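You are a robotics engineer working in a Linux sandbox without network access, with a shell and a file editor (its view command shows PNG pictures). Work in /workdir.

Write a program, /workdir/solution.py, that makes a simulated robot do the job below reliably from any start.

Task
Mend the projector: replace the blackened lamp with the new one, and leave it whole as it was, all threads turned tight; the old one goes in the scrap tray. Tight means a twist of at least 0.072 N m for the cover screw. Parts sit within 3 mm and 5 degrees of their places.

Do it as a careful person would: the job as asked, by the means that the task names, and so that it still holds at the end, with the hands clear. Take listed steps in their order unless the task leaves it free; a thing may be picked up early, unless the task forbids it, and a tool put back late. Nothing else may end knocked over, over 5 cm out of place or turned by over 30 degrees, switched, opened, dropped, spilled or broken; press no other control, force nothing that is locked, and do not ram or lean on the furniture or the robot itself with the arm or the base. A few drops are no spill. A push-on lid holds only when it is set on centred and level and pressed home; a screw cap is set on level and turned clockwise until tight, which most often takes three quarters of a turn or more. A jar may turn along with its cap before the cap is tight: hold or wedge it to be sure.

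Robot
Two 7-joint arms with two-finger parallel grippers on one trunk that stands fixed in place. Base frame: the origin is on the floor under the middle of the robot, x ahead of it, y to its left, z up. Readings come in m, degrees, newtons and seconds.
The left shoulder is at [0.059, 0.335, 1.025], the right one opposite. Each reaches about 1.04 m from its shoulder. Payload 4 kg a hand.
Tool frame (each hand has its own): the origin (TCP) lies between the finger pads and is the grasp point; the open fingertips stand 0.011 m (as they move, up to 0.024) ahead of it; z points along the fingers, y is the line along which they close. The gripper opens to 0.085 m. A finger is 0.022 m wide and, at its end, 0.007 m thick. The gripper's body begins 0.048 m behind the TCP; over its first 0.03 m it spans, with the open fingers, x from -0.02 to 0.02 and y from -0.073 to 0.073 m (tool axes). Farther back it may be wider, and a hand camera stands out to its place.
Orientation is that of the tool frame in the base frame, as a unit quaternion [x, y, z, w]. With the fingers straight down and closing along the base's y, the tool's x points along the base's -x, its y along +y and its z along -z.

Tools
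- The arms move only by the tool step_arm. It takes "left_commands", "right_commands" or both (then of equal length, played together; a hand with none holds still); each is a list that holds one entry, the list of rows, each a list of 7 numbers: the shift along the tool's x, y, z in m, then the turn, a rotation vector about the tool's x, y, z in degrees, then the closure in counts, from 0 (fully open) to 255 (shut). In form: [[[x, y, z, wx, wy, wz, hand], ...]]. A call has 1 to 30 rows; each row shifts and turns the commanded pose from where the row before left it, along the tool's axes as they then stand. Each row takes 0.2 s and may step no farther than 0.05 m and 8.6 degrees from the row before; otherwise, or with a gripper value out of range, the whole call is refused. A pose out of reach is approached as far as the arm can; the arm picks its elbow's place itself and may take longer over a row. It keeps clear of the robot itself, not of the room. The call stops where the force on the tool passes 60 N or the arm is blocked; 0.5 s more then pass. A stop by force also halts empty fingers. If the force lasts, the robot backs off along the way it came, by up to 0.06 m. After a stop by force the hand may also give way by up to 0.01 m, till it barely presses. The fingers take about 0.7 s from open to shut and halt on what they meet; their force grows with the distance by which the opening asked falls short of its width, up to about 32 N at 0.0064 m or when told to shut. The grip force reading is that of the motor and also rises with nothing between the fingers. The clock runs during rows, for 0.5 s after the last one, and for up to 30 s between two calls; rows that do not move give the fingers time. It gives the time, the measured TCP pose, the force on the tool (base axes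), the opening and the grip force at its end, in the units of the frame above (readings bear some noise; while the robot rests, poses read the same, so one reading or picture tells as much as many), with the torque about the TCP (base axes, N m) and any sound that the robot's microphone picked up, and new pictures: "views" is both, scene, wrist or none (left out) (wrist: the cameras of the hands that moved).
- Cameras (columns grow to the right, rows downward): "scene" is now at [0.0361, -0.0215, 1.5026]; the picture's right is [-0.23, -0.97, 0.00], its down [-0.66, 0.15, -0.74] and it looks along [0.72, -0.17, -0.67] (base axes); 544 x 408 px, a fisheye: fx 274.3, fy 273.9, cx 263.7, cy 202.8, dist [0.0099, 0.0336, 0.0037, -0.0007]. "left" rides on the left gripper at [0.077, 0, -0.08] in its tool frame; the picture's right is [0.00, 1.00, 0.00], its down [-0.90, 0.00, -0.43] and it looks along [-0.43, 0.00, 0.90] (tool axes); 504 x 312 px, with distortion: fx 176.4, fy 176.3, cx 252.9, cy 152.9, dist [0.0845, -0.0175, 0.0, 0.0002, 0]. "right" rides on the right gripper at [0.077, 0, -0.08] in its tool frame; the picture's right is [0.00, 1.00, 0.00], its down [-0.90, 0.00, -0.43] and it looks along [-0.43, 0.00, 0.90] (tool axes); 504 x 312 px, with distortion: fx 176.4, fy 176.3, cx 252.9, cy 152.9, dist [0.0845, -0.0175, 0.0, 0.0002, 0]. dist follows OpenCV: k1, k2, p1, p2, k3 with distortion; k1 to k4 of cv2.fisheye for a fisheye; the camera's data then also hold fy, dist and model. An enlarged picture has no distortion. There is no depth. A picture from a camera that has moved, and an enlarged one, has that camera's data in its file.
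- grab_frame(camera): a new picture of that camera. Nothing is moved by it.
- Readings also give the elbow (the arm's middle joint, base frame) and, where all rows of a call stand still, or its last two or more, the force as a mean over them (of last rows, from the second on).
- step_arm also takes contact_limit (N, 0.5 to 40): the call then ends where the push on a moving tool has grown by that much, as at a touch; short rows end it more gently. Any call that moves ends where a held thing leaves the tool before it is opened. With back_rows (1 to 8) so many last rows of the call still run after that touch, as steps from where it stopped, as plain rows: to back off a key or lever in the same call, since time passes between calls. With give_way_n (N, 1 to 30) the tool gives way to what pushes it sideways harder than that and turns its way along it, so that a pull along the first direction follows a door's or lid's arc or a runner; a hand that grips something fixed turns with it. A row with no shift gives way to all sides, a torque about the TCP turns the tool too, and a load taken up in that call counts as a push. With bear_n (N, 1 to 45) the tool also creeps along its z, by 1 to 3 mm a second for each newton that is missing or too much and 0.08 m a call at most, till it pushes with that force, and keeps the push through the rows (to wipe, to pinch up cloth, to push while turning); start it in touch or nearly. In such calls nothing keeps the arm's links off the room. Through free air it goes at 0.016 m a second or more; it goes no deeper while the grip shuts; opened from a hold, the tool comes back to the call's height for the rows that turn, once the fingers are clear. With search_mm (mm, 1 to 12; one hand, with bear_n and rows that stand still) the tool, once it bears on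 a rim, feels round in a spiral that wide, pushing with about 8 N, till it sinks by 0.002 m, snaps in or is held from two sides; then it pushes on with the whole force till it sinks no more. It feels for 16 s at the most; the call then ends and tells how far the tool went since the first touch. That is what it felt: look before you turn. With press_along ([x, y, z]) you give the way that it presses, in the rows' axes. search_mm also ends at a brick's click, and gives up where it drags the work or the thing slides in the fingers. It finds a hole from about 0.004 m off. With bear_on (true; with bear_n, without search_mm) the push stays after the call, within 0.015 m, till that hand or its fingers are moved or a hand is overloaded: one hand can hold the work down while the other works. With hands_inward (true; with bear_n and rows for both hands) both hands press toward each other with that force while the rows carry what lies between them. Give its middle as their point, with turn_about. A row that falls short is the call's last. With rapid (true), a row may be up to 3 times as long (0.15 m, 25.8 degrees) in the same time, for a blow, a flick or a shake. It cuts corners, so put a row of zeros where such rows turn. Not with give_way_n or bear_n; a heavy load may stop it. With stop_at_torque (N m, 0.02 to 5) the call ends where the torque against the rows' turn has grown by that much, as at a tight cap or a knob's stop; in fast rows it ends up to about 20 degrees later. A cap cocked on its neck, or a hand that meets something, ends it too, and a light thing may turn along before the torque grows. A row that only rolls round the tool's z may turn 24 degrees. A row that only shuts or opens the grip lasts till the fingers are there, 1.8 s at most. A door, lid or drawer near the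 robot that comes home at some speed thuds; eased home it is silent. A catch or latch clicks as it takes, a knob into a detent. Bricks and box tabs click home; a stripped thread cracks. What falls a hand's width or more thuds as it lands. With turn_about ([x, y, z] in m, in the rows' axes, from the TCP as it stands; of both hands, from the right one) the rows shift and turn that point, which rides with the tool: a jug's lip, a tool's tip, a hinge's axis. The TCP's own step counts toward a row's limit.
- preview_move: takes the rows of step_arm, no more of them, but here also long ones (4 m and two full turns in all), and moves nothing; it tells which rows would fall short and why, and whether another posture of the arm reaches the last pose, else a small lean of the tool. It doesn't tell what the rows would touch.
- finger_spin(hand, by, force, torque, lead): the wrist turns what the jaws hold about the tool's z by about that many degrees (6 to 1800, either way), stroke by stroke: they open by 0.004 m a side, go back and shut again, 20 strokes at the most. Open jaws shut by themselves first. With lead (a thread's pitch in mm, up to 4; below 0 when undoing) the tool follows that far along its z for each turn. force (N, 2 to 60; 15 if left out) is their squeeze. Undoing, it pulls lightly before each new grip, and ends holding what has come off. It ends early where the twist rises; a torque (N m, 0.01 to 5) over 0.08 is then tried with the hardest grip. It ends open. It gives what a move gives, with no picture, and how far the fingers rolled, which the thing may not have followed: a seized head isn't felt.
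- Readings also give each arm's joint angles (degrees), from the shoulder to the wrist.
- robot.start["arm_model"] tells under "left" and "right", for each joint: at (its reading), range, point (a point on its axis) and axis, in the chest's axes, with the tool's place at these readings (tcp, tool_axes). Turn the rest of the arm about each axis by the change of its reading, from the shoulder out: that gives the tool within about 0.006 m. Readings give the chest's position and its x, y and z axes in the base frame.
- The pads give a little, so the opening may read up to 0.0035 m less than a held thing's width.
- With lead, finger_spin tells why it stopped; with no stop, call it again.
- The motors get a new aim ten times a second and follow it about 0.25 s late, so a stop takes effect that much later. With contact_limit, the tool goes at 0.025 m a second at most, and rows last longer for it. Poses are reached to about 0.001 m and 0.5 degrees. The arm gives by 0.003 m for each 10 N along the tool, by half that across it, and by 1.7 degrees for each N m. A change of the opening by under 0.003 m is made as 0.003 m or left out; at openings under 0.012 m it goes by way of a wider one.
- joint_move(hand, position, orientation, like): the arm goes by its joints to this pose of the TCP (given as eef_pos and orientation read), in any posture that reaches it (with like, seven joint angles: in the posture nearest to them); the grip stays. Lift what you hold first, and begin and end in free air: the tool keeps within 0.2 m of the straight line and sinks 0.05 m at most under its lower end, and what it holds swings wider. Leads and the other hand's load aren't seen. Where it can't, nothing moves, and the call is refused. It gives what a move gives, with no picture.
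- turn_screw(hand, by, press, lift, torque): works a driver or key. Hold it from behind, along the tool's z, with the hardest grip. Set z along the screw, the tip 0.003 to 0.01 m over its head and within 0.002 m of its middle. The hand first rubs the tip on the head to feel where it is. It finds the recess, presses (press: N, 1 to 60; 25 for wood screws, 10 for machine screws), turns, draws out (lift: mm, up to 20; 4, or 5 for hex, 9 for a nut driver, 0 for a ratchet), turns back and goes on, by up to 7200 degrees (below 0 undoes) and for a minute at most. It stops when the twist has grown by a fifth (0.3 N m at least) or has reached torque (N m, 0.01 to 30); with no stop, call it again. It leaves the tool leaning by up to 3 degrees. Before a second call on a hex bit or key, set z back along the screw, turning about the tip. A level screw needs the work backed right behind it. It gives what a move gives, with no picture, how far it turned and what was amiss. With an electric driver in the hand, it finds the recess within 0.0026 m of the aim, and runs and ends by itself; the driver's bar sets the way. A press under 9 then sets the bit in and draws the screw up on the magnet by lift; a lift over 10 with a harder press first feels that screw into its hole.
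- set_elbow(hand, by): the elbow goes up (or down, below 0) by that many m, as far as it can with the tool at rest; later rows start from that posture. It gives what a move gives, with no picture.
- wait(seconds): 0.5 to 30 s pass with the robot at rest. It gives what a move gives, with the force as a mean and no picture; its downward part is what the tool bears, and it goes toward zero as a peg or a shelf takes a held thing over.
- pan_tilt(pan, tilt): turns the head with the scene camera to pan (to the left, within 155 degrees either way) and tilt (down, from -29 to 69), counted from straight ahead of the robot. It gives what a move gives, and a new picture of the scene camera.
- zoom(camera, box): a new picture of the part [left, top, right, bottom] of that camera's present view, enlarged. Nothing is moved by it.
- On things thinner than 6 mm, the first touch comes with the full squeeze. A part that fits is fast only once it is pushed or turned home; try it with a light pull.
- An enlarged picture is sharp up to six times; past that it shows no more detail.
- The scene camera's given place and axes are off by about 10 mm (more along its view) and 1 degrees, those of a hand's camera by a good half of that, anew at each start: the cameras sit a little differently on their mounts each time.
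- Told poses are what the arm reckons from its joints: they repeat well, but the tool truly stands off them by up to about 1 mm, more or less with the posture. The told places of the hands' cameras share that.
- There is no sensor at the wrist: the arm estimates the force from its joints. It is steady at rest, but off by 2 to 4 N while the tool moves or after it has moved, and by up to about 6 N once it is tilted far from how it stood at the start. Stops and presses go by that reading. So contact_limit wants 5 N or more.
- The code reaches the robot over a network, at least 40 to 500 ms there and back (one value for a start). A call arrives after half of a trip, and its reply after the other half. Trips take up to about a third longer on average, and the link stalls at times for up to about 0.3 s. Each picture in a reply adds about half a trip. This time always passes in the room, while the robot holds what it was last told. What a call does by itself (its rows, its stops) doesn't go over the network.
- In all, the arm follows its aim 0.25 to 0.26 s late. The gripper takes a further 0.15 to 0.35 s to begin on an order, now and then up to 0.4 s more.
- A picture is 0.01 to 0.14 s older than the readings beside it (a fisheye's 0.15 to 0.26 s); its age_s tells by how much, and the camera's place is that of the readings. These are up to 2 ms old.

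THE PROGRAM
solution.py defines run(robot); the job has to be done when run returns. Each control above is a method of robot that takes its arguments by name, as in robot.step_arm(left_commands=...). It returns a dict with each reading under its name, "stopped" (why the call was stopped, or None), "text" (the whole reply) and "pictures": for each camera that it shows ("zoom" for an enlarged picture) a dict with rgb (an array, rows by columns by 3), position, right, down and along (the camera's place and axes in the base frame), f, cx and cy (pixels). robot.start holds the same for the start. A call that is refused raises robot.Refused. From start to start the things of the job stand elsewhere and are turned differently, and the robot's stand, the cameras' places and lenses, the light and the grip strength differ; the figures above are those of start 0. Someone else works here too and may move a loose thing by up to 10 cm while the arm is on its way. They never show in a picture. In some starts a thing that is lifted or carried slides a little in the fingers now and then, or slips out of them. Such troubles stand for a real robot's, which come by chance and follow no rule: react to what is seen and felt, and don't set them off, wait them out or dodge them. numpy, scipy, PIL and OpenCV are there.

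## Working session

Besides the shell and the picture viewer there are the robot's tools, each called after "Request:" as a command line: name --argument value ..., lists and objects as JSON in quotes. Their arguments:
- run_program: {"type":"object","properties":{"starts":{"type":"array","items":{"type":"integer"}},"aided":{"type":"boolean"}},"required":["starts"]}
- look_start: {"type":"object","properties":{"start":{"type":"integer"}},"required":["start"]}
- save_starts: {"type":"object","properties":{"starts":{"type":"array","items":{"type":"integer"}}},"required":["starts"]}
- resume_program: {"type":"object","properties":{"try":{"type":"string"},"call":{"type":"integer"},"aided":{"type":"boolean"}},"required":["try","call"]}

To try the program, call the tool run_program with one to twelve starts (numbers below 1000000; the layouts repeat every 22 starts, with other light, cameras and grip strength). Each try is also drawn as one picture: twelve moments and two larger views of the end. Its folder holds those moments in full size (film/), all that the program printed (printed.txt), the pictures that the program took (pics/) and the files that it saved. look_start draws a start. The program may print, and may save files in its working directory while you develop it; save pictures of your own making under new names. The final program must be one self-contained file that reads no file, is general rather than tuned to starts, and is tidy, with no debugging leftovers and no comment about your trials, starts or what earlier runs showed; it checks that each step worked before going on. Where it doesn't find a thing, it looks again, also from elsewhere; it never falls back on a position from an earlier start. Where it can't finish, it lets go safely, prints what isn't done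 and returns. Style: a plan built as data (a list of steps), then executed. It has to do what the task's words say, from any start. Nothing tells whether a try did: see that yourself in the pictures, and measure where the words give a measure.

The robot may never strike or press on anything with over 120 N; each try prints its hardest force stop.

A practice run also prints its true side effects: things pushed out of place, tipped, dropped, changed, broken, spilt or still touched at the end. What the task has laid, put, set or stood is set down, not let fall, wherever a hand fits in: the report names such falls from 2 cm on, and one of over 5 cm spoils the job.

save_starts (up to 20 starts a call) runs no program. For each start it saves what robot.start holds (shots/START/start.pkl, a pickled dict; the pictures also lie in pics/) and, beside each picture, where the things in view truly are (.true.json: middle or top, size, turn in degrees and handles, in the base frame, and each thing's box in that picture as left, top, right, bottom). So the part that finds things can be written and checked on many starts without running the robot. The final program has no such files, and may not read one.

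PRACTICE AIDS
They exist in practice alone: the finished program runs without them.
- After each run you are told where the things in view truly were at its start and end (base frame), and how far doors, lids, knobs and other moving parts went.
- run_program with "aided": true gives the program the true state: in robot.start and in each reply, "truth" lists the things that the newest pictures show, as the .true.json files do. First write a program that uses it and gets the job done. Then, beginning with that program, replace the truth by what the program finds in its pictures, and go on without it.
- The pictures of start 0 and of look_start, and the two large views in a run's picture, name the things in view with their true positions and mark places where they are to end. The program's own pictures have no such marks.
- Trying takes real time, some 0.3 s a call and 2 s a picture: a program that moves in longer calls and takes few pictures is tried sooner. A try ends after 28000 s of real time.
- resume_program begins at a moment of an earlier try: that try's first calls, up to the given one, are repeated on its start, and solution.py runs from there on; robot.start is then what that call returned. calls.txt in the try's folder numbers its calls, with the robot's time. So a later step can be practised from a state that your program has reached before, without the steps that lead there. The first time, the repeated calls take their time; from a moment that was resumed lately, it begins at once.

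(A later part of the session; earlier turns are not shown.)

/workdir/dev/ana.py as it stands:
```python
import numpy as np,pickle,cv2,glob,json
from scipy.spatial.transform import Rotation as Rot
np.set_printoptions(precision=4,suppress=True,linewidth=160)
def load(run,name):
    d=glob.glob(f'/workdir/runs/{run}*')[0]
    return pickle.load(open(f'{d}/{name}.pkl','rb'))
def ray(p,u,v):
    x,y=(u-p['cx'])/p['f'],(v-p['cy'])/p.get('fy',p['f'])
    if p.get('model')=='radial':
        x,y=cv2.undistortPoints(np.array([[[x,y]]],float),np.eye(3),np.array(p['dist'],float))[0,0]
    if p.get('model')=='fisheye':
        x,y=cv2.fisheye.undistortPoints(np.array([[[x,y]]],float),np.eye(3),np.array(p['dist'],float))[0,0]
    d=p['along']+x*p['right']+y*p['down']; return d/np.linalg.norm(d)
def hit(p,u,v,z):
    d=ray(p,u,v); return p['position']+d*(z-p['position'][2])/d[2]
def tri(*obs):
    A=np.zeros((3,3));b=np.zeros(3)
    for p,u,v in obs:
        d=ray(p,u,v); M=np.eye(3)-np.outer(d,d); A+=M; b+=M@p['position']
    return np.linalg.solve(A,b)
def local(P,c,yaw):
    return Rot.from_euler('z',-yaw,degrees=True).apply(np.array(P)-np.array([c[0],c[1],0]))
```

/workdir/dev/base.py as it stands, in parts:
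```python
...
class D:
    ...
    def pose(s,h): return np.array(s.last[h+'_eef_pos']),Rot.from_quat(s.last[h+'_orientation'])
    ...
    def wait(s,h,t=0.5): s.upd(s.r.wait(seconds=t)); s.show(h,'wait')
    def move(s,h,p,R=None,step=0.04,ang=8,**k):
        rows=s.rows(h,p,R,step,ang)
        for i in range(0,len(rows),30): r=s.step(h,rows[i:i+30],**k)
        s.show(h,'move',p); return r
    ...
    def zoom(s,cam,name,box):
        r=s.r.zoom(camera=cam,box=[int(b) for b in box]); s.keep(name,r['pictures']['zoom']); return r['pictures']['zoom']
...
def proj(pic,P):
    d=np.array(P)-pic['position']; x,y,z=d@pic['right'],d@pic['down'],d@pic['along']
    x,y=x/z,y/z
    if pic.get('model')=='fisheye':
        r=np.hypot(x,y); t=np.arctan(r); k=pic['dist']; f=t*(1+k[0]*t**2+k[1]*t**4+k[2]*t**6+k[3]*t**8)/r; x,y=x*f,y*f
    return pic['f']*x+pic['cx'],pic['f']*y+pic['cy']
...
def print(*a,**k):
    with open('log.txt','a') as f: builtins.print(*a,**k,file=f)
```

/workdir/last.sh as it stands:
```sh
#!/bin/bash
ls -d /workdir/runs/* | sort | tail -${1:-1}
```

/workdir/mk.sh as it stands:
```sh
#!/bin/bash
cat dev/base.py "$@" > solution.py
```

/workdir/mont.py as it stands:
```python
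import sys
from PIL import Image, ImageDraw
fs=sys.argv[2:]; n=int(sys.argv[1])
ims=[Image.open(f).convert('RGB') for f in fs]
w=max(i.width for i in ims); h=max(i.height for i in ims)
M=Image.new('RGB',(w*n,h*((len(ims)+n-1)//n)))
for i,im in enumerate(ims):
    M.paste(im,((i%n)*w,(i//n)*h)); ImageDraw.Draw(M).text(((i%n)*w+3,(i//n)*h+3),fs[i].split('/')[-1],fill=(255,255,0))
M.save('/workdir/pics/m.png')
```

```bash
cd /workdir && for R in $(./last.sh 8); do echo $R; cut -c1-300 $R/log.txt; done
```

```text
/workdir/runs/026_start12
    stubby screwdriver [0, 0, 0.02] 20.6 [25. -0. 20.] ([0.676, -0.213, 0.784], -84.0, 0) 0.0356 21.7  None
    lamp [0, 0, 0.02] 58.3 [-5. -0. 16.] ([0.743, -0.15, 0.797], 43.0, 0) 0.0248 3.5  None
/workdir/runs/026_start15
    stubby screwdriver [0, 0, 0.02] 22.3 [25. -1. 19.] ([0.668, -0.161, 0.785], -87.0, 0) 0.0355 37.3  None
    lamp [0, 0, 0.02] 62.6 [-6.  1. 18.] ([0.778, -0.142, 0.796], 48.0, 0) 0.0248 18.4  None
    lamp [-0.15, 0.1, 0.22] 74.2 [-6. -1. 17.] ([0.628, -0.042, 0.997], 48.0, 0) 0.0248 18.4  None
/workdir/runs/026_start30
    stubby screwdriver [0, 0, 0.02] 20.6 [26.  0. 20.] ([0.649, -0.183, 0.784], -85.0, 0) 0.036 21.9  None
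    stubby screwdriver [-0.1, -0.15, 0.2] 26.9 [26.  1. 19.] ([0.548, -0.333, 0.965], -85.0, 3) 0.0351 22.1  None
    lamp [0, 0, 0.02] 53.3 [-5.  0. 16.] ([0.712, -0.169, 0.797], 94.0, 1) 0.0248 2.2  None
/workdir/runs/026_start4
    stubby screwdriver [0, 0, 0.02] 21.5 [24. -0. 19.] ([0.723, -0.2, 0.785], -83.0, 0) 0.0357 39.8  None
    lamp [0, 0, 0.02] 59.8 [-3. -0. 15.] ([0.822, -0.138, 0.797], -9.0, 1) 0.0247 17.7  None
    lamp [0, 0, 0.06] 61.2 [-4. -0. 17.] ([0.822, -0.138, 0.836], -9.0, 1) 0.0247 18.4  None
    lamp [-0.1, -0.15, 0.2] 74.4 [-4.  1. 17.] ([0.723, -0.289, 0.977], -9.0, 1) 0.0247 18.3  None
    lamp [-0.15, 0.1, 0.22] 77.6 [-5. -1. 16.] ([0.672, -0.038, 0.997], -9.0, 1) 0.0247 17.7  None
/workdir/runs/026_start5
    stubby screwdriver [0, 0, 0.02] 22.5 [25.  1. 20.] ([0.705, -0.19, 0.784], -94.0, 0) 0.036 39.5  None
    lamp [0, 0, 0.02] 54.7 [-6.  0. 17.] ([0.804, -0.199, 0.797], 112.0, 1) 0.0248 18.2  None
    lamp [0, 0, 0.16] 57.8 [-8.  1. 19.] ([0.803, -0.199, 0.934], 112.0, 0) 0.0248 17.3  None
/workdir/runs/026_start52
    stubby screwdriver [0, 0, 0.02] 22.1 [25. -0. 19.] ([0.649, -0.182, 0.784], -83.0, 0) 0.0356 32.9  None
    lamp [0, 0, 0.02] 63.2 [-5. -0. 17.] ([0.712, -0.168, 0.797], 93.0, 0) 0.0248 18.3  None
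    lamp [-0.1, -0.15, 0.2] 78.2 [-5.  1. 17.] ([0.612, -0.318, 0.976], 93.0, 0) 0.0248 17.9  None
/workdir/runs/026_start7
    stubby screwdriver [0, 0, 0.02] 24.4 [26.  0. 19.] ([0.684, -0.192, 0.784], -86.0, 0) 0.0356 20.8  None
    stubby screwdriver [0, 0, 0.06] 26.4 [25.  0. 21.] ([0.684, -0.192, 0.824], -86.0, 0) 0.0356 20.3  None
    lamp [0, 0, 0.02] 69.1 [-6. -1. 17.] ([0.799, -0.164, 0.796], 41.0, 1) 0.0249 2.5  None
    lamp [-0.15, 0.1, 0.22] 82.6 [-8. -0. 17.] ([0.648, -0.065, 0.996], 41.0, 1) 0.0249 2.8  None
/workdir/runs/026_start8
    stubby screwdriver [0, 0, 0.02] 21.4 [24. -0. 20.] ([0.649, -0.182, 0.784], -85.0, 0) 0.036 24.9  None
    stubby screwdriver [-0.1, -0.15, 0.2] 35.1 [26. -0. 20.] ([0.549, -0.333, 0.965], -85.0, 2) 0.0355 23.6  None
    stubby screwdriver [-0.15, 0.1, 0.22] 38.2 [24. -0. 19.] ([0.5, -0.082, 0.984], -85.0, 2) 0.0355 23.8  None
    lamp [0, 0, 0.02] 57.2 [-5. -1. 16.] ([0.712, -0.168, 0.797], 93.0, 0) 0.0247 18.3  None
    lamp [-0.1, -0.15, 0.2] 64.7 [-5.  1. 16.] ([0.612, -0.319, 0.978], 93.0, 0) 0.0247 18.4  None
    lamp [-0.15, 0.1, 0.22] 67.8 [-6. -1. 17.] ([0.562, -0.068, 0.997], 93.0, 0) 0.0247 18.1  None
```

```bash
cd /workdir && python3 - <<'EOF'
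from PIL import Image, ImageDraw
M=Image.new('RGB',(400*4,230*4))
for i,s in enumerate([1,2,3,6,9,10,11,13,15,16,17,18,19,20,21,23]):
    im=Image.open(f'shots/{s}/pics/000_scene.png').convert('RGB').crop((20,100,420,330)); ImageDraw.Draw(im).text((3,3),str(s),fill=(255,255,0)); M.paste(im,(400*(i%4),230*(i//4)))
M.save('pics/m.png')
M=Image.new('RGB',(504*3,312*2))
for i,(s,h) in enumerate([(0,'right'),(1,'left'),(2,'right'),(5,'left'),(13,'right'),(20,'right')]):
    im=Image.open(f'shots/{s}/pics/000_{h}.png').convert('RGB'); ImageDraw.Draw(im).text((3,3),str(s),fill=(255,255,0)); M.paste(im,(504*(i%3),312*(i//3)))
M.save('pics/m2.png')
EOF
```

```text
(no output)
```

View /workdir/pics/m.png

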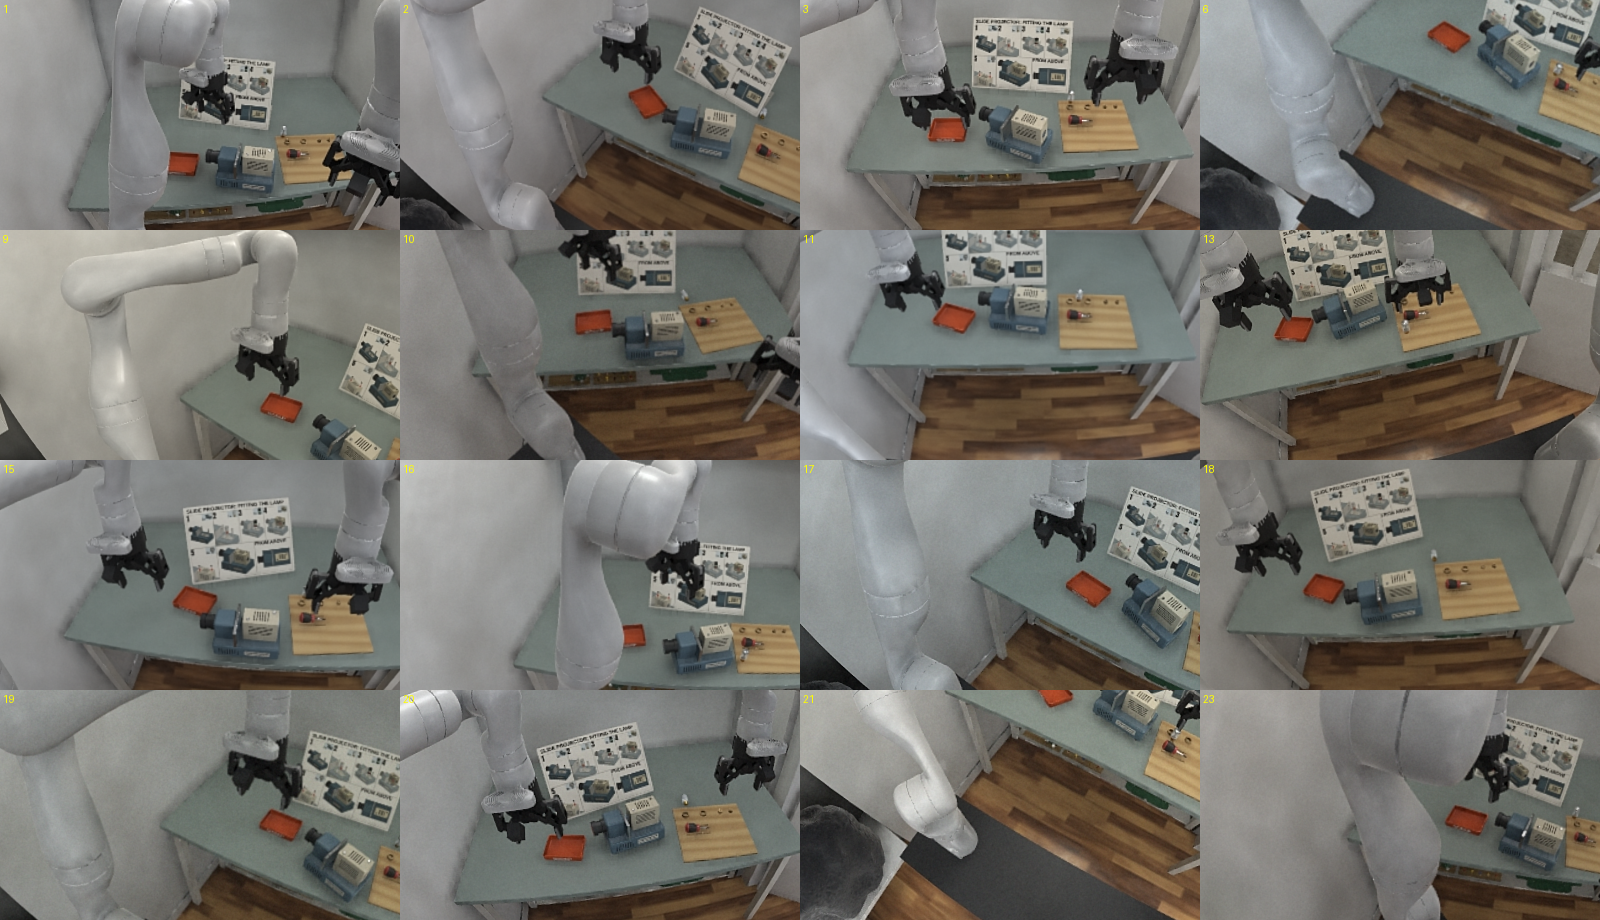

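View /workdir/pics/m2.png

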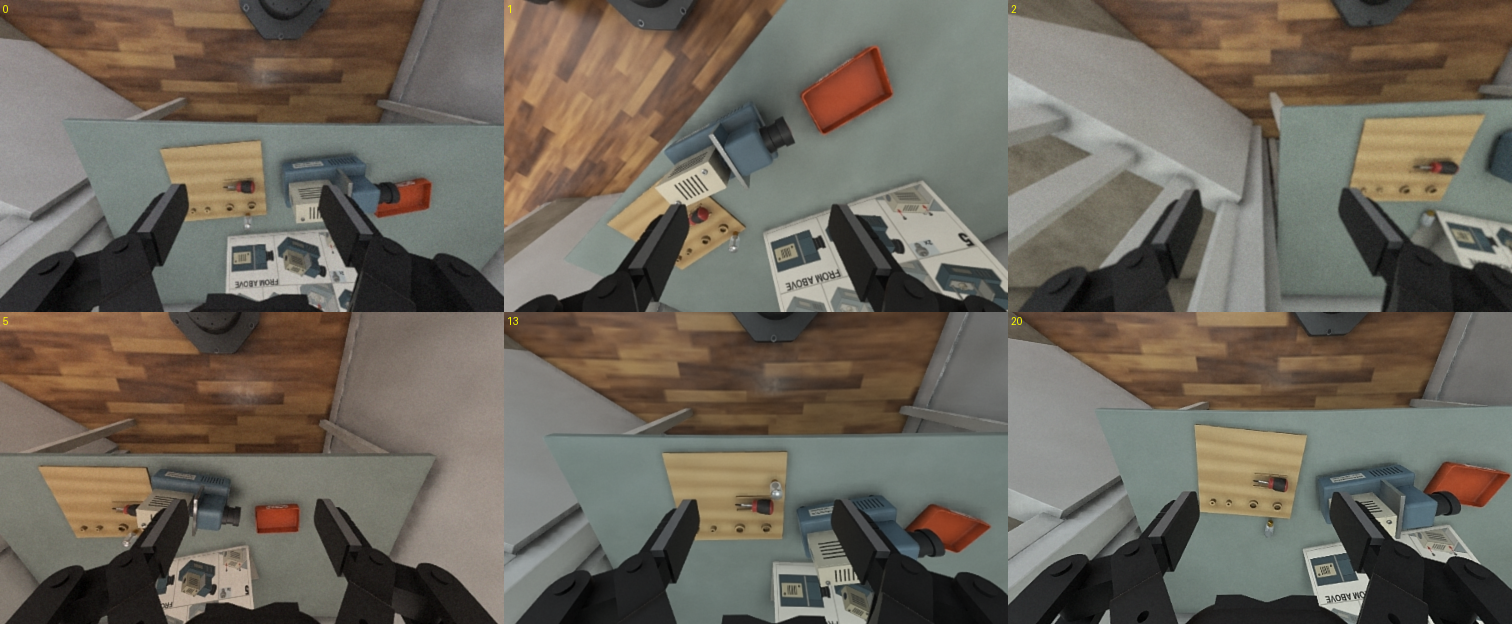

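```bash
cd /workdir && python3 - <<'EOF'
import sys,pickle; sys.path.insert(0,'dev')
from ana import *
s=pickle.load(open('shots/0/start.pkl','rb'))
print(s.keys()); m=s['arm_model']['right']
for k in m: print(k,m[k])
print({k:v for k,v in s['pictures']['right'].items() if k!='rgb'})
for r,n in (('022','a1'),('023','a0'),('022','a4')):
    p,L=load(r,n); print({k:v for k,v in p.items() if k!='rgb'},p['rgb'].shape)
    h='left' if n=='a4' else 'right'
    R=Rot.from_quat(L[h+'_orientation']); print(R.inv().apply(p['position']-L[h+'_eef_pos']),R.inv().apply(p['along']),R.inv().apply(p['right']))
for i in range(0,24,3):
    s=pickle.load(open(f'shots/{i}/start.pkl','rb')); p=s['pictures']['left']; print(i,s['chest position'],s['chest axes'][0],p['f'],p['cx'],p['cy'],p['dist'],s['left_eef_pos'],s['right_eef_pos'])
EOF
```

```text
dict_keys(['stopped', 'text', 't', 'left_eef_pos', 'left_orientation', 'left_contact_force', 'left_ft_torque', 'left_gripper_width', 'left_grip_force', 'left_joint angles', 'left_elbow', 'right_eef_pos', 'right_orientation', 'right_contact_force', 'right_ft_torque', 'right_gripper_width', 'right_grip_force', 'right_joint angles', 'right_elbow', 'chest position', 'chest axes', 'head pan, tilt', 'pictures', 'arm_model'])
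at [1.68, 16.34, -32.42, 79.4, 8.65, 86.79, 146.54]
range [[-175.0, 175.0], [-126.0, 126.0], [-175.0, 175.0], [2.0, 145.0], [-175.0, 175.0], [-117.0, 117.0], [-175.0, 175.0]]
point [[0.06, -0.33, -0.1284], [0.0602, -0.3354, 0.0], [0.1195, -0.34, 0.2019], [0.1752, -0.333, 0.4047], [0.3452, -0.2127, 0.3938], [0.4333, -0.1542, 0.3878], [0.433, -0.154, 0.2203]]
axis [[0.0, 0.0, 1.0], [-0.0293, 0.9996, 0.0], [-0.2811, -0.0082, -0.9596], [-0.5389, 0.8287, 0.1508], [-0.8322, -0.5516, 0.0569], [-0.5524, 0.8336, 0.0006], [0.001, 0.0, 1.0]]
slides [False, False, False, False, False, False, False]
tcp [0.4329, -0.154, 0.0783]
tool_axes [[-1.0, -0.0014, 0.001], [-0.0014, 1.0, 0.0], [-0.001, 0.0, -1.0]]
{'position': array([ 0.3555, -0.1539,  1.1839]), 'right': array([-0.0019,  1.    , -0.0011]), 'down': array([0.9031, 0.0022, 0.4293]), 'along': array([ 0.4293, -0.0001, -0.9031]), 'f': 176.4, 'cx': 252.9, 'cy': 152.9, 'fy': 176.3, 'dist': array([ 0.0845, -0.0175,  0.    ,  0.0002,  0.    ]), 'model': 'radial', 'age_s': 0.043}
{'position': array([ 0.5647, -0.2024,  1.0429]), 'right': array([-1.    ,  0.0032, -0.0035]), 'down': array([-0.004 , -0.1759,  0.9844]), 'along': array([0.0025, 0.9844, 0.176 ]), 'f': 398.9, 'cx': 258.3, 'cy': 140.7, 'age_s': 0.034} (313, 504, 3)
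[ 0.0763  0.0002 -0.0797] [-0.4293  0.0001  0.9032] [-0.0009  1.     -0.0005]
{'position': array([ 0.5862, -0.1263,  0.9312]), 'right': array([-0.745 ,  0.6671, -0.0054]), 'down': array([-0.0432, -0.0402,  0.9982]), 'along': array([0.6657, 0.7439, 0.0587]), 'f': 1102.7, 'cx': 263.8, 'cy': 621.7, 'age_s': 0.055} (313, 504, 3)
[ 0.0769  0.0001 -0.0803] [-0.4299 -0.0002  0.9029] [0.     1.     0.0002]
{'position': array([0.4593, 0.12  , 1.1565]), 'right': array([ 0.7068,  0.7075, -0.0028]), 'down': array([ 0.1803, -0.1763,  0.9677]), 'along': array([ 0.6842, -0.6844, -0.2522]), 'f': 403.2, 'cx': 426.2, 'cy': 248.4, 'age_s': 0.045} (313, 504, 3)
[ 0.0783  0.0005 -0.0797] [-0.4299  0.0002  0.903 ] [0.0019 1.0001 0.0007]
0 [-0.0, -0.0, 1.0245] [1.0, 0.0004, 0.0] 176.4 252.9 152.9 [ 0.0845 -0.0175  0.      0.0002  0.    ] [0.4871, 0.2404, 1.054] [0.4329, -0.154, 1.1032]
3 [0.0, 0.0, 1.0248] [1.0, 0.0004, 0.0] 176.4 252.9 152.9 [ 0.0845 -0.0175  0.      0.0002  0.    ] [0.4283, 0.1682, 1.0832] [0.42, -0.1866, 1.1411]
6 [0.0001, -0.0001, 1.0249] [1.0, 0.0, 0.0] 176.4 252.9 152.9 [ 0.0845 -0.0175  0.      0.0002  0.    ] [0.4624, 0.3847, 1.1279] [0.4469, -0.1117, 1.0676]
9 [-0.0, -0.0001, 1.0247] [1.0, 0.0, 0.0] 176.4 252.9 152.9 [ 0.0845 -0.0175  0.      0.0002  0.    ] [0.4336, 0.3288, 1.1056] [0.452, -0.0823, 1.093]
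12 [-0.0002, 0.0, 1.0248] [1.0, 0.0004, 0.0] 176.4 252.9 152.9 [ 0.0845 -0.0175  0.      0.0002  0.    ] [0.4289, 0.1655, 1.1253] [0.4411, -0.1298, 1.0621]
15 [-0.0, -0.0001, 1.0249] [1.0, 0.0004, 0.0] 176.4 252.9 152.9 [ 0.0845 -0.0175  0.      0.0002  0.    ] [0.4645, 0.2825, 1.0825] [0.4361, -0.1443, 1.0744]
18 [-0.0002, 0.0001, 1.0249] [1.0, 0.0, 0.0] 176.4 252.9 152.9 [ 0.0845 -0.0175  0.      0.0002  0.    ] [0.4335, 0.3288, 1.1076] [0.474, -0.564, 1.1148]
21 [-0.0, 0.0001, 1.0248] [1.0, 0.0, 0.0] 176.4 252.9 152.9 [ 0.0845 -0.0175  0.      0.0002  0.    ] [0.4154, 0.3505, 1.0798] [0.4524, -0.0783, 1.0676]
```

```bash
cd /workdir && df -h . | tail -1 && du -sh runs && cat > dev/h3.py <<'EOF'
def tool(h,t=0,r=0): return Rot.from_euler('ZYZ',[h,180-t,r],degrees=True)
def look(d,h,P,R,dist,name,size,ang=12):
    dr=R.apply([-np.sin(np.radians(ang)),0,np.cos(np.radians(ang))]); p=np.array(P)-dist*dr-R.apply([.077,0,-.08])
    d.move(h,p,R); d.wait(h,0.5)
    half=max(26,176*size/dist)
    p,R=d.pose(h); pic=dict(position=p+R.apply([.077,0,-.08]),right=R.apply([0,1,0]),down=R.apply([-.9026,0,-.4305]),along=R.apply([-.4305,0,.9026]),f=176.4,cx=252.,cy=155.,model='x')
    u,v=proj(pic,P); v=max(v,half)
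    d.zoom(h,name,[u-1.615*half,v-half,u+1.615*half,v+half])
EOF
cat > dev/e21.py <<'EOF'
def run(robot):
    d=D(robot); h='right'
    d.move('left',[0.38,0.4,1.12])
    d.move(h,[0.55,-0.45,0.95],tool(0,0,0))
    for i,b in enumerate([(0,0,504,312),(20,150,272,312),(232,150,484,312),(120,165,220,250),(290,165,390,250)]): d.zoom(h,'f%d'%i,b)
    d.move(h,[0.55,-0.2,1.05],tool(0,0,0))
    C=[0.646,-0.004,0.8835]
    for i,(hd,t,r,ds) in enumerate([(30,0,30,.17),(30,0,100,.17),(30,0,170,.17),(30,0,240,.17),(30,0,310,.17),(80,35,300,.17),(30,35,240,.2),(-20,30,120,.17),(30,35,60,.22),(30,0,30,.25)]):
        look(d,h,C,tool(hd,t,r),ds,'c%d'%i,.06)
    look(d,h,[.666,-.038,.887],tool(30,0,30),.13,'s0',.01); look(d,h,[.666,-.038,.887],tool(30,30,30),.13,'s1',.01,25)
    d.move(h,[0.6,-0.2,1.05],tool(0,0,0))
    C=[0.673,-0.19,0.765]
    for i,(hd,t,r,ds) in enumerate([(6,0,0,.16),(6,45,0,.16),(6,0,90,.16),(6,0,180,.16),(6,0,270,.15),(96,35,350,.16)]):
        look(d,h,C,tool(hd,t,r),ds,'d%d'%i,.045)
    C=[0.787,-0.163,0.776]
    for i,(hd,t,r,ds) in enumerate([(60,45,330,.16),(15,45,180,.17),(15,20,100,.17),(15,50,10,.16),(15,20,10,.3)]):
        if i==1: d.move(h,[0.65,-0.2,1.0],tool(15,20,260))
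        look(d,h,C,tool(hd,t,r),ds,'l%d'%i,.04)
    look(d,h,[.675,-.25,.75],tool(10,0,10),.3,'b0',.16)
    d.move(h,[0.55,-0.2,1.08],tool(0,0,0))
    for i,(hd,t,r,ds) in enumerate([(30,10,30,.3),(20,45,20,.3),(60,40,60,.3)]):
        look(d,h,[.638,.055,.83],tool(hd,t,r),ds,'p%d'%i,.11)
EOF
./mk.sh dev/h3.py dev/e21.py
```

```text
/dev/vda        252G  1.8G   80G   3% /
390M	runs
```

Request:
run_program --starts '[0]' --aided true

```text
start 0: the program ran to its end; ended at 128 s after 92 calls; force stops 0; side effects: none; picture: runs/027_start0/film.png
truly, at the start (base frame, m): projector middle [0.638, 0.055, 0.81], turned -82.0 degrees; lamp middle [0.787, -0.163, 0.776], turned 168.0 degrees; lamp cover middle [0.646, -0.004, 0.843], turned -82.0 degrees; cover screw middle [0.666, -0.038, 0.882], turned -82.0 degrees; cover screw middle [0.626, 0.03, 0.882], turned -82.0 degrees; scrap tray top [0.707, 0.282, 0.744], turned -72.0 degrees; scrap tray middle [0.707, 0.282, 0.752], turned -72.0 degrees; stubby screwdriver middle [0.673, -0.19, 0.764], turned -84.0 degrees; projector board middle [0.675, -0.25, 0.75], turned -84.0 degrees
truly, at the end (base frame, m): projector middle [0.638, 0.055, 0.81], turned -82.0 degrees; lamp middle [0.787, -0.163, 0.776], turned 168.0 degrees; lamp cover middle [0.646, -0.004, 0.843], turned -82.0 degrees; cover screw middle [0.666, -0.038, 0.882], turned -82.0 degrees; cover screw middle [0.626, 0.03, 0.882], turned -82.0 degrees; scrap tray top [0.707, 0.282, 0.744], turned -72.0 degrees; stubby screwdriver middle [0.673, -0.19, 0.764], turned -84.0 degrees; projector board middle [0.675, -0.25, 0.75], turned -84.0 degrees; projector leaflet middle [0.964, -0.013, 0.873], turned -83.0 degrees
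```

```bash
cd /workdir && R=$(./last.sh) && grep -E 'reach|STOP' $R/log.txt | cut -c1-260; python3 mont.py 4 $R/f[0-4].png $R/c[0-9].png $R/s?.png $R/p?.png
```

```text
move right t 11.9 pos [0.6753, -0.0211, 0.9757] err [-12.4 -17.1   5.9] F [-1.4, 3.8, 1.7] T [-0.4, -0.26, 0.11] w 0.0853 g 0.1 j7 153.0  right hand out of reach, approached as far as the arm can: row 7 (row 7: joint 4 at its end (1 is at the shoulder); short 
move right t 50.8 pos [0.6533, -0.0245, 1.0499] err [-17.7 -20.5   1.9] F [-1.5, 2.2, 0.8] T [-0.27, -0.21, 0.0] w 0.0853 g 0.0 j7 150.2  right hand out of reach, approached as far as the arm can: row 6 (row 6: joint 4 at its end (1 is at the shoulder); short 
```

View /workdir/pics/m.png

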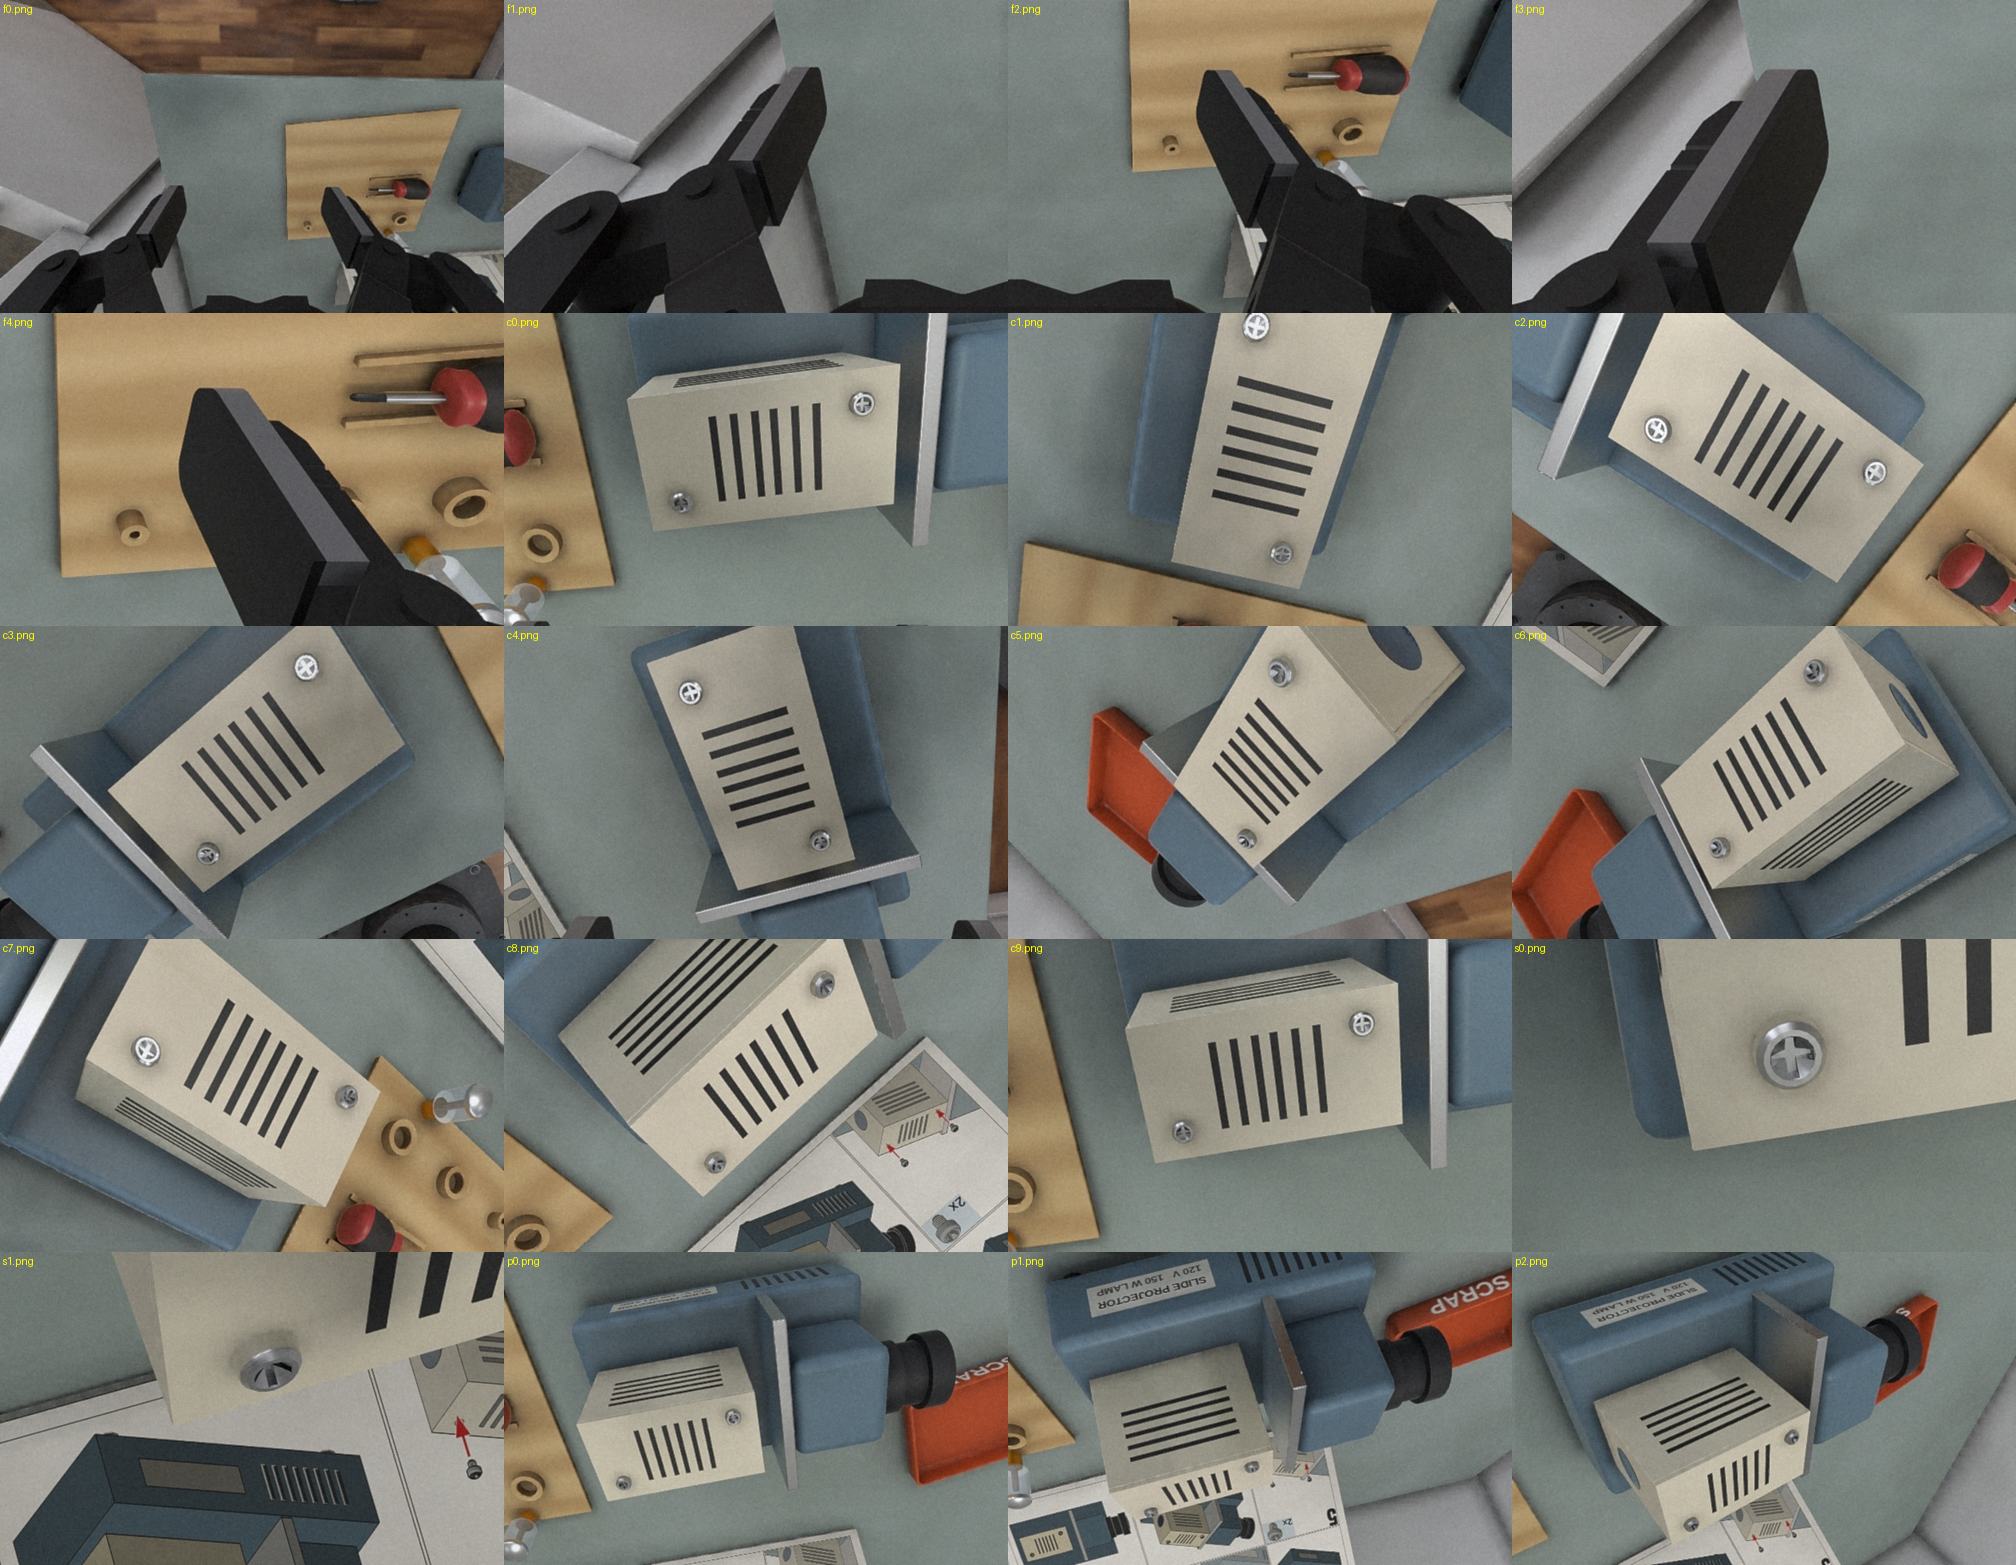

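```bash
cd /workdir && mkdir -p src && cat > dev/off.py <<'EOF'
import sys; sys.path.insert(0,'/workdir/dev')
from ana import *
from scipy.optimize import least_squares
from scipy.ndimage import map_coordinates, gaussian_filter, gaussian_filter1d
from PIL import Image
class V:
    cal=np.zeros(10)
    def __init__(s,p):
        s.p=p; s.rgb=p['rgb'].astype(np.float32); s.A=np.stack([p['right'],p['down'],p['along']],1); u,_,vt=np.linalg.svd(s.A); s.A=u@vt
        s.lum=gaussian_filter(s.rgb.mean(2),0.8)
    def cam(s,cal=None):
        cal=V.cal if cal is None else cal
        return s.p['position']+s.A@cal[:3], s.A@Rot.from_rotvec(cal[3:6]).as_matrix()
    def proj(s,P,cal=None):
        cal=V.cal if cal is None else cal
        e,A=s.cam(cal); d=(np.asarray(P)-e)@A; x=d[...,:2]/d[...,2:]
        return x*s.p['f']*(1+cal[6]+cal[7]*(x**2).sum(-1,keepdims=True))+[s.p['cx'],s.p['cy']]+cal[8:10]*s.p['f']
    def ray(s,uv):
        e,A=s.cam(); x0=(np.array(uv,float)-[s.p['cx'],s.p['cy']])/s.p['f']-V.cal[8:10]; x=x0
        for _ in range(5): x=x0/(1+V.cal[6]+V.cal[7]*(x@x))
        d=A@np.r_[x,1]; return e,d/np.linalg.norm(d)
    def hit(s,uv,z):
        e,d=s.ray(uv); return e+d*(z-e[2])/d[2]
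def tri2(*obs):
    A=np.zeros((3,3));b=np.zeros(3)
    for v,uv in obs:
        e,d=v.ray(uv); M=np.eye(3)-np.outer(d,d); A+=M; b+=M@e
    return np.linalg.solve(A,b)
def snap(img,uv,n,rng,sign):
    s=np.arange(-rng,rng+.01,.5); t=np.stack([-n[:,1],n[:,0]],1)
    pr=sum(map_coordinates(img,(uv[:,None]+s[None,:,None]*n[:,None]+k*t[:,None])[...,::-1].transpose(2,0,1),order=1,cval=np.nan) for k in(-1.5,0,1.5))/3
    g=np.gradient(pr,axis=1)*2; g=np.abs(g) if sign==0 else g*sign; g=np.nan_to_num(g,nan=-1)
    i=np.clip(g.argmax(1),1,len(s)-2); r=np.arange(len(uv)); a,b,c=g[r,i-1],g[r,i],g[r,i+1]
    off=s[i]+0.25*np.clip((a-c)/(a-2*b+c-1e-9),-1,1)
    return off,np.where(np.isnan(pr).any(1),0,b)
def overlay(v,pts,k=1,col=(0,255,0)):
    im=cv2.resize(v.p['rgb'],None,fx=k,fy=k,interpolation=cv2.INTER_CUBIC)
    for u in np.reshape(pts,(-1,2)):
        if np.abs(u).max()<3000: cv2.circle(im,tuple(np.round((u+.5)*k-.5).astype(int).tolist()),0 if k==1 else 1,col,-1)
    return im
def mont(ims,n,name='m'):
    h=max(i.shape[0] for i in ims); w=max(i.shape[1] for i in ims); M=np.zeros((h*((len(ims)+n-1)//n),w*n,3),np.uint8)
    for i,im in enumerate(ims): M[h*(i//n):h*(i//n)+im.shape[0],w*(i%n):w*(i%n)+im.shape[1]]=im
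    Image.fromarray(M).save(f'/workdir/pics/{name}.png')
EOF
cat > dev/ba.py <<'EOF'
from off import *
vs=[V(load('027','c%d'%i)[0]) for i in range(10)]
def model(g):
    pit,w,l,L,W=g; P=[];N=[];S=[]
    for k in range(6):
        x=(k-2.5)*pit
        for sg in(-1,1):
            for y in np.linspace(-.42,.42,7): P.append([x+sg*w/2,y*l,0]);N.append([sg,0,0]);S.append(1)
            P.append([x,sg*l/2,0]);N.append([0,sg,0]);S.append(1)
    for sg in(-1,1):
        for t in np.linspace(-.45,.45,10): P+= [[sg*L/2,t*W,0],[t*L,sg*W/2,0]]; N+=[[sg,0,0],[0,sg,0]]; S+=[-1,-1]
    return np.array(P),np.array(N,float),np.array(S)
def world(P,x): return Rot.from_euler('z',x[3]).apply(P)+x[:3]
g=np.array([.008,.003,.033,.1,.054]); pose=np.array([.646,-.004,.8835,np.radians(-82)])
# per view shift by brute force
sh=[]
for v in vs:
    P,N,S=model(g); uv=v.proj(world(P,pose)); dark=v.proj(world(P-N*.0015,pose))[S>0]; br=v.proj(world(P+N*.002,pose))[S>0]
    best=max(((map_coordinates(v.lum,(br+[a,b]).T[::-1],order=0).mean()-map_coordinates(v.lum,(dark+[a,b]).T[::-1],order=0).mean(),a,b) for a in range(-30,31,2) for b in range(-30,31,2)))
    sh.append(np.array(best[1:],float))
print(np.array(sh).T)
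FREE=eval(sys.argv[1]); cal=np.zeros(10)
for it,rng in enumerate((4,4,3,3,2,2)):
    obs=[]; P,N,S=model(g)
    for v,s0 in zip(vs,sh):
        uv=v.proj(world(P,pose),cal); T=np.cross([0,0,1],N); t=v.proj(world(P+T*1e-4,pose),cal)-uv; n=np.stack([t[:,1],-t[:,0]],1); n/=np.linalg.norm(n,axis=1)[:,None]
        n*=np.sign(((v.proj(world(P+N*1e-4,pose),cal)-uv)*n).sum(1))[:,None]
        uv=uv+(s0 if it==0 else 0); off,st=snap(v.lum,uv,n*S[:,None],rng,1); obs.append((uv+(off*S)[:,None]*n,n,st>4))
    def un(x):
        c=np.zeros(10); c[FREE]=x[9:]; return x[:4],x[4:9],c
    def res(x,per=False):
        pose,g,c=un(x); P=world(model(g)[0],pose); r=[((v.proj(P,c)-q)*n).sum(1)[ok] for v,(q,n,ok) in zip(vs,obs)]
        return r if per else np.concatenate(r)
    x=least_squares(res,np.r_[pose,g,cal[FREE]],loss='cauchy',f_scale=1.,x_scale=1e-3).x; pose,g,cal=un(x)
print(pose[:3],np.degrees(pose[3]),g*1000,'cal t',cal[:3]*1000,'r',np.degrees(cal[3:6]),cal[6:]); print([round(float(np.median(np.abs(r))),2) for r in res(x,True)])
np.save('/workdir/dev/cal0.npy',cal)
P=model(g)[0]
for v,(q,n,ok) in zip(vs,obs):
    r=least_squares(lambda d:((v.proj(world(P,pose)+d,cal)-q)*n).sum(1)[ok],np.zeros(3),loss='cauchy',f_scale=.5,x_scale=1e-3); print((r.x*1000).round(2),np.median(np.abs(r.fun)).round(2),end=' | ')
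EOF
cd dev && python3 ba.py "[0,1,2,3,4,5]"; echo; python3 ba.py "[0,1,2,3,4,5,6,7,8,9]"; echo;  python3 ba.py "[0,1,2,3,4,5,6]"
```

```text
[[  4.   2.   0.   2.   6.   4.   0.   2.   2.   2.]
 [-10. -10.  -8.  -6.  -8.  -4.  -8. -10.  -8.  -8.]]
[ 0.6452 -0.0037  0.8838] -82.64097214765717 [ 7.7254  2.9389 33.8101 99.6151 53.7549] cal t [-2.6491  3.4814  0.9206] r [ 0.1679  0.5969 -0.1078] [0. 0. 0. 0.]
[0.34, 0.34, 0.39, 0.37, 0.28, 0.44, 0.36, 0.62, 0.36, 0.3]
[-0.07  0.05 -0.04] 0.3 | [-0.    0.05  0.19] 0.28 | [-0.1   0.07  0.14] 0.3 | [ 0.06  0.18 -0.14] 0.23 | [-0.04 -0.03 -0.02] 0.24 | [-0.26  0.22 -0.32] 0.22 | [ 0.05 -0.14 -0.  ] 0.26 | [ 0.29 -0.    0.03] 0.3 | [-0.34 -0.24  0.44] 0.32 | [-0.02 -0.04  0.12] 0.29 | 
[[  4.   2.   0.   2.   6.   4.   0.   2.   2.   2.]
 [-10. -10.  -8.  -6.  -8.  -4.  -8. -10.  -8.  -8.]]
[ 0.6453 -0.0036  0.8838] -82.6676762452935 [  7.7949   2.9647  34.1216 100.4461  54.2282] cal t [-2.7129  3.6022  0.6038] r [ 0.4791  0.467  -0.0896] [-0.0066  0.0094 -0.0025 -0.007 ]
[0.3, 0.34, 0.37, 0.39, 0.3, 0.4, 0.37, 0.56, 0.33, 0.29]
[-0.04  0.04 -0.09] 0.28 | [-0.    0.03  0.16] 0.31 | [-0.11  0.06  0.05] 0.23 | [ 0.08  0.18 -0.08] 0.26 | [-0.06 -0.07  0.16] 0.25 | [-0.25  0.2  -0.3 ] 0.22 | [ 0.02 -0.19  0.11] 0.26 | [ 0.32 -0.04 -0.05] 0.33 | [-0.34 -0.22  0.42] 0.31 | [-0.   -0.04  0.05] 0.28 | 
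[[  4.   2.   0.   2.   6.   4.   0.   2.   2.   2.]
 [-10. -10.  -8.  -6.  -8.  -4.  -8. -10.  -8.  -8.]]
[ 0.6452 -0.0036  0.8838] -82.63402086675823 [  7.7837   2.9609  34.0671 100.3616  54.158 ] cal t [-2.7152  3.5664  0.6733] r [ 0.0863  0.6131 -0.1058] [-0.0066  0.      0.      0.    ]
[0.35, 0.35, 0.37, 0.39, 0.29, 0.41, 0.36, 0.59, 0.34, 0.29]
[-0.1   0.05  0.07] 0.3 | [-0.    0.05  0.18] 0.3 | [-0.11  0.06  0.04] 0.25 | [ 0.07  0.19 -0.12] 0.26 | [-0.04 -0.05  0.09] 0.25 | [-0.25  0.24 -0.34] 0.21 | [ 0.05 -0.16  0.03] 0.26 | [ 0.32 -0.04 -0.06] 0.32 | [-0.35 -0.23  0.42] 0.31 | [-0.03 -0.04  0.13] 0.29 | 
```

```bash
cd /workdir/dev && python3 - <<'EOF'
from off import *
import pickle
M=[];T=[]
for i in range(24):
    s=pickle.load(open(f'../shots/{i}/start.pkl','rb'))
    for h in('left','right'):
        p=s['pictures'][h]; R=Rot.from_quat(s[h+'_orientation']); M.append(np.r_[R.inv().apply(p['position']-s[h+'_eef_pos']),R.inv().apply(p['along']),p['f'],p['cx'],p['cy']])
M=np.array(M); print(M[::2].mean(0)*np.r_[[1000]*3,[1]*6],M[1::2].mean(0)*np.r_[[1000]*3,[1]*6],M.std(0))
ims=[]
for n in('f1','f3'):
    p,L=load('027',n); a=(255*(p['rgb']/255.)**.5).astype(np.uint8); im=cv2.resize(a,None,fx=2,fy=2,interpolation=cv2.INTER_CUBIC)
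    for x in range(0,504,50): cv2.putText(im,str(x),(2*x,12),0,.4,(255,255,0)); cv2.line(im,(2*x,0),(2*x,626),(90,90,0),1) if 0 else None
    for y in range(0,312,50):
        cv2.putText(im,str(y),(0,2*y),0,.4,(255,255,0))
        for x in range(0,504,50): cv2.circle(im,(2*x,2*y),1,(255,255,0),-1)
    ims.append(im)
mont(ims,1)
EOF
```

```text
[ 76.7704  -0.031  -78.8163  -0.4305   0.0001   0.9026 176.4    252.9    152.9   ] [ 76.8238   0.1268 -80.421   -0.4306   0.0001   0.9025 176.4    252.9    152.9   ] [0.0005 0.0004 0.0012 0.0009 0.0009 0.0005 0.     0.     0.    ]
```

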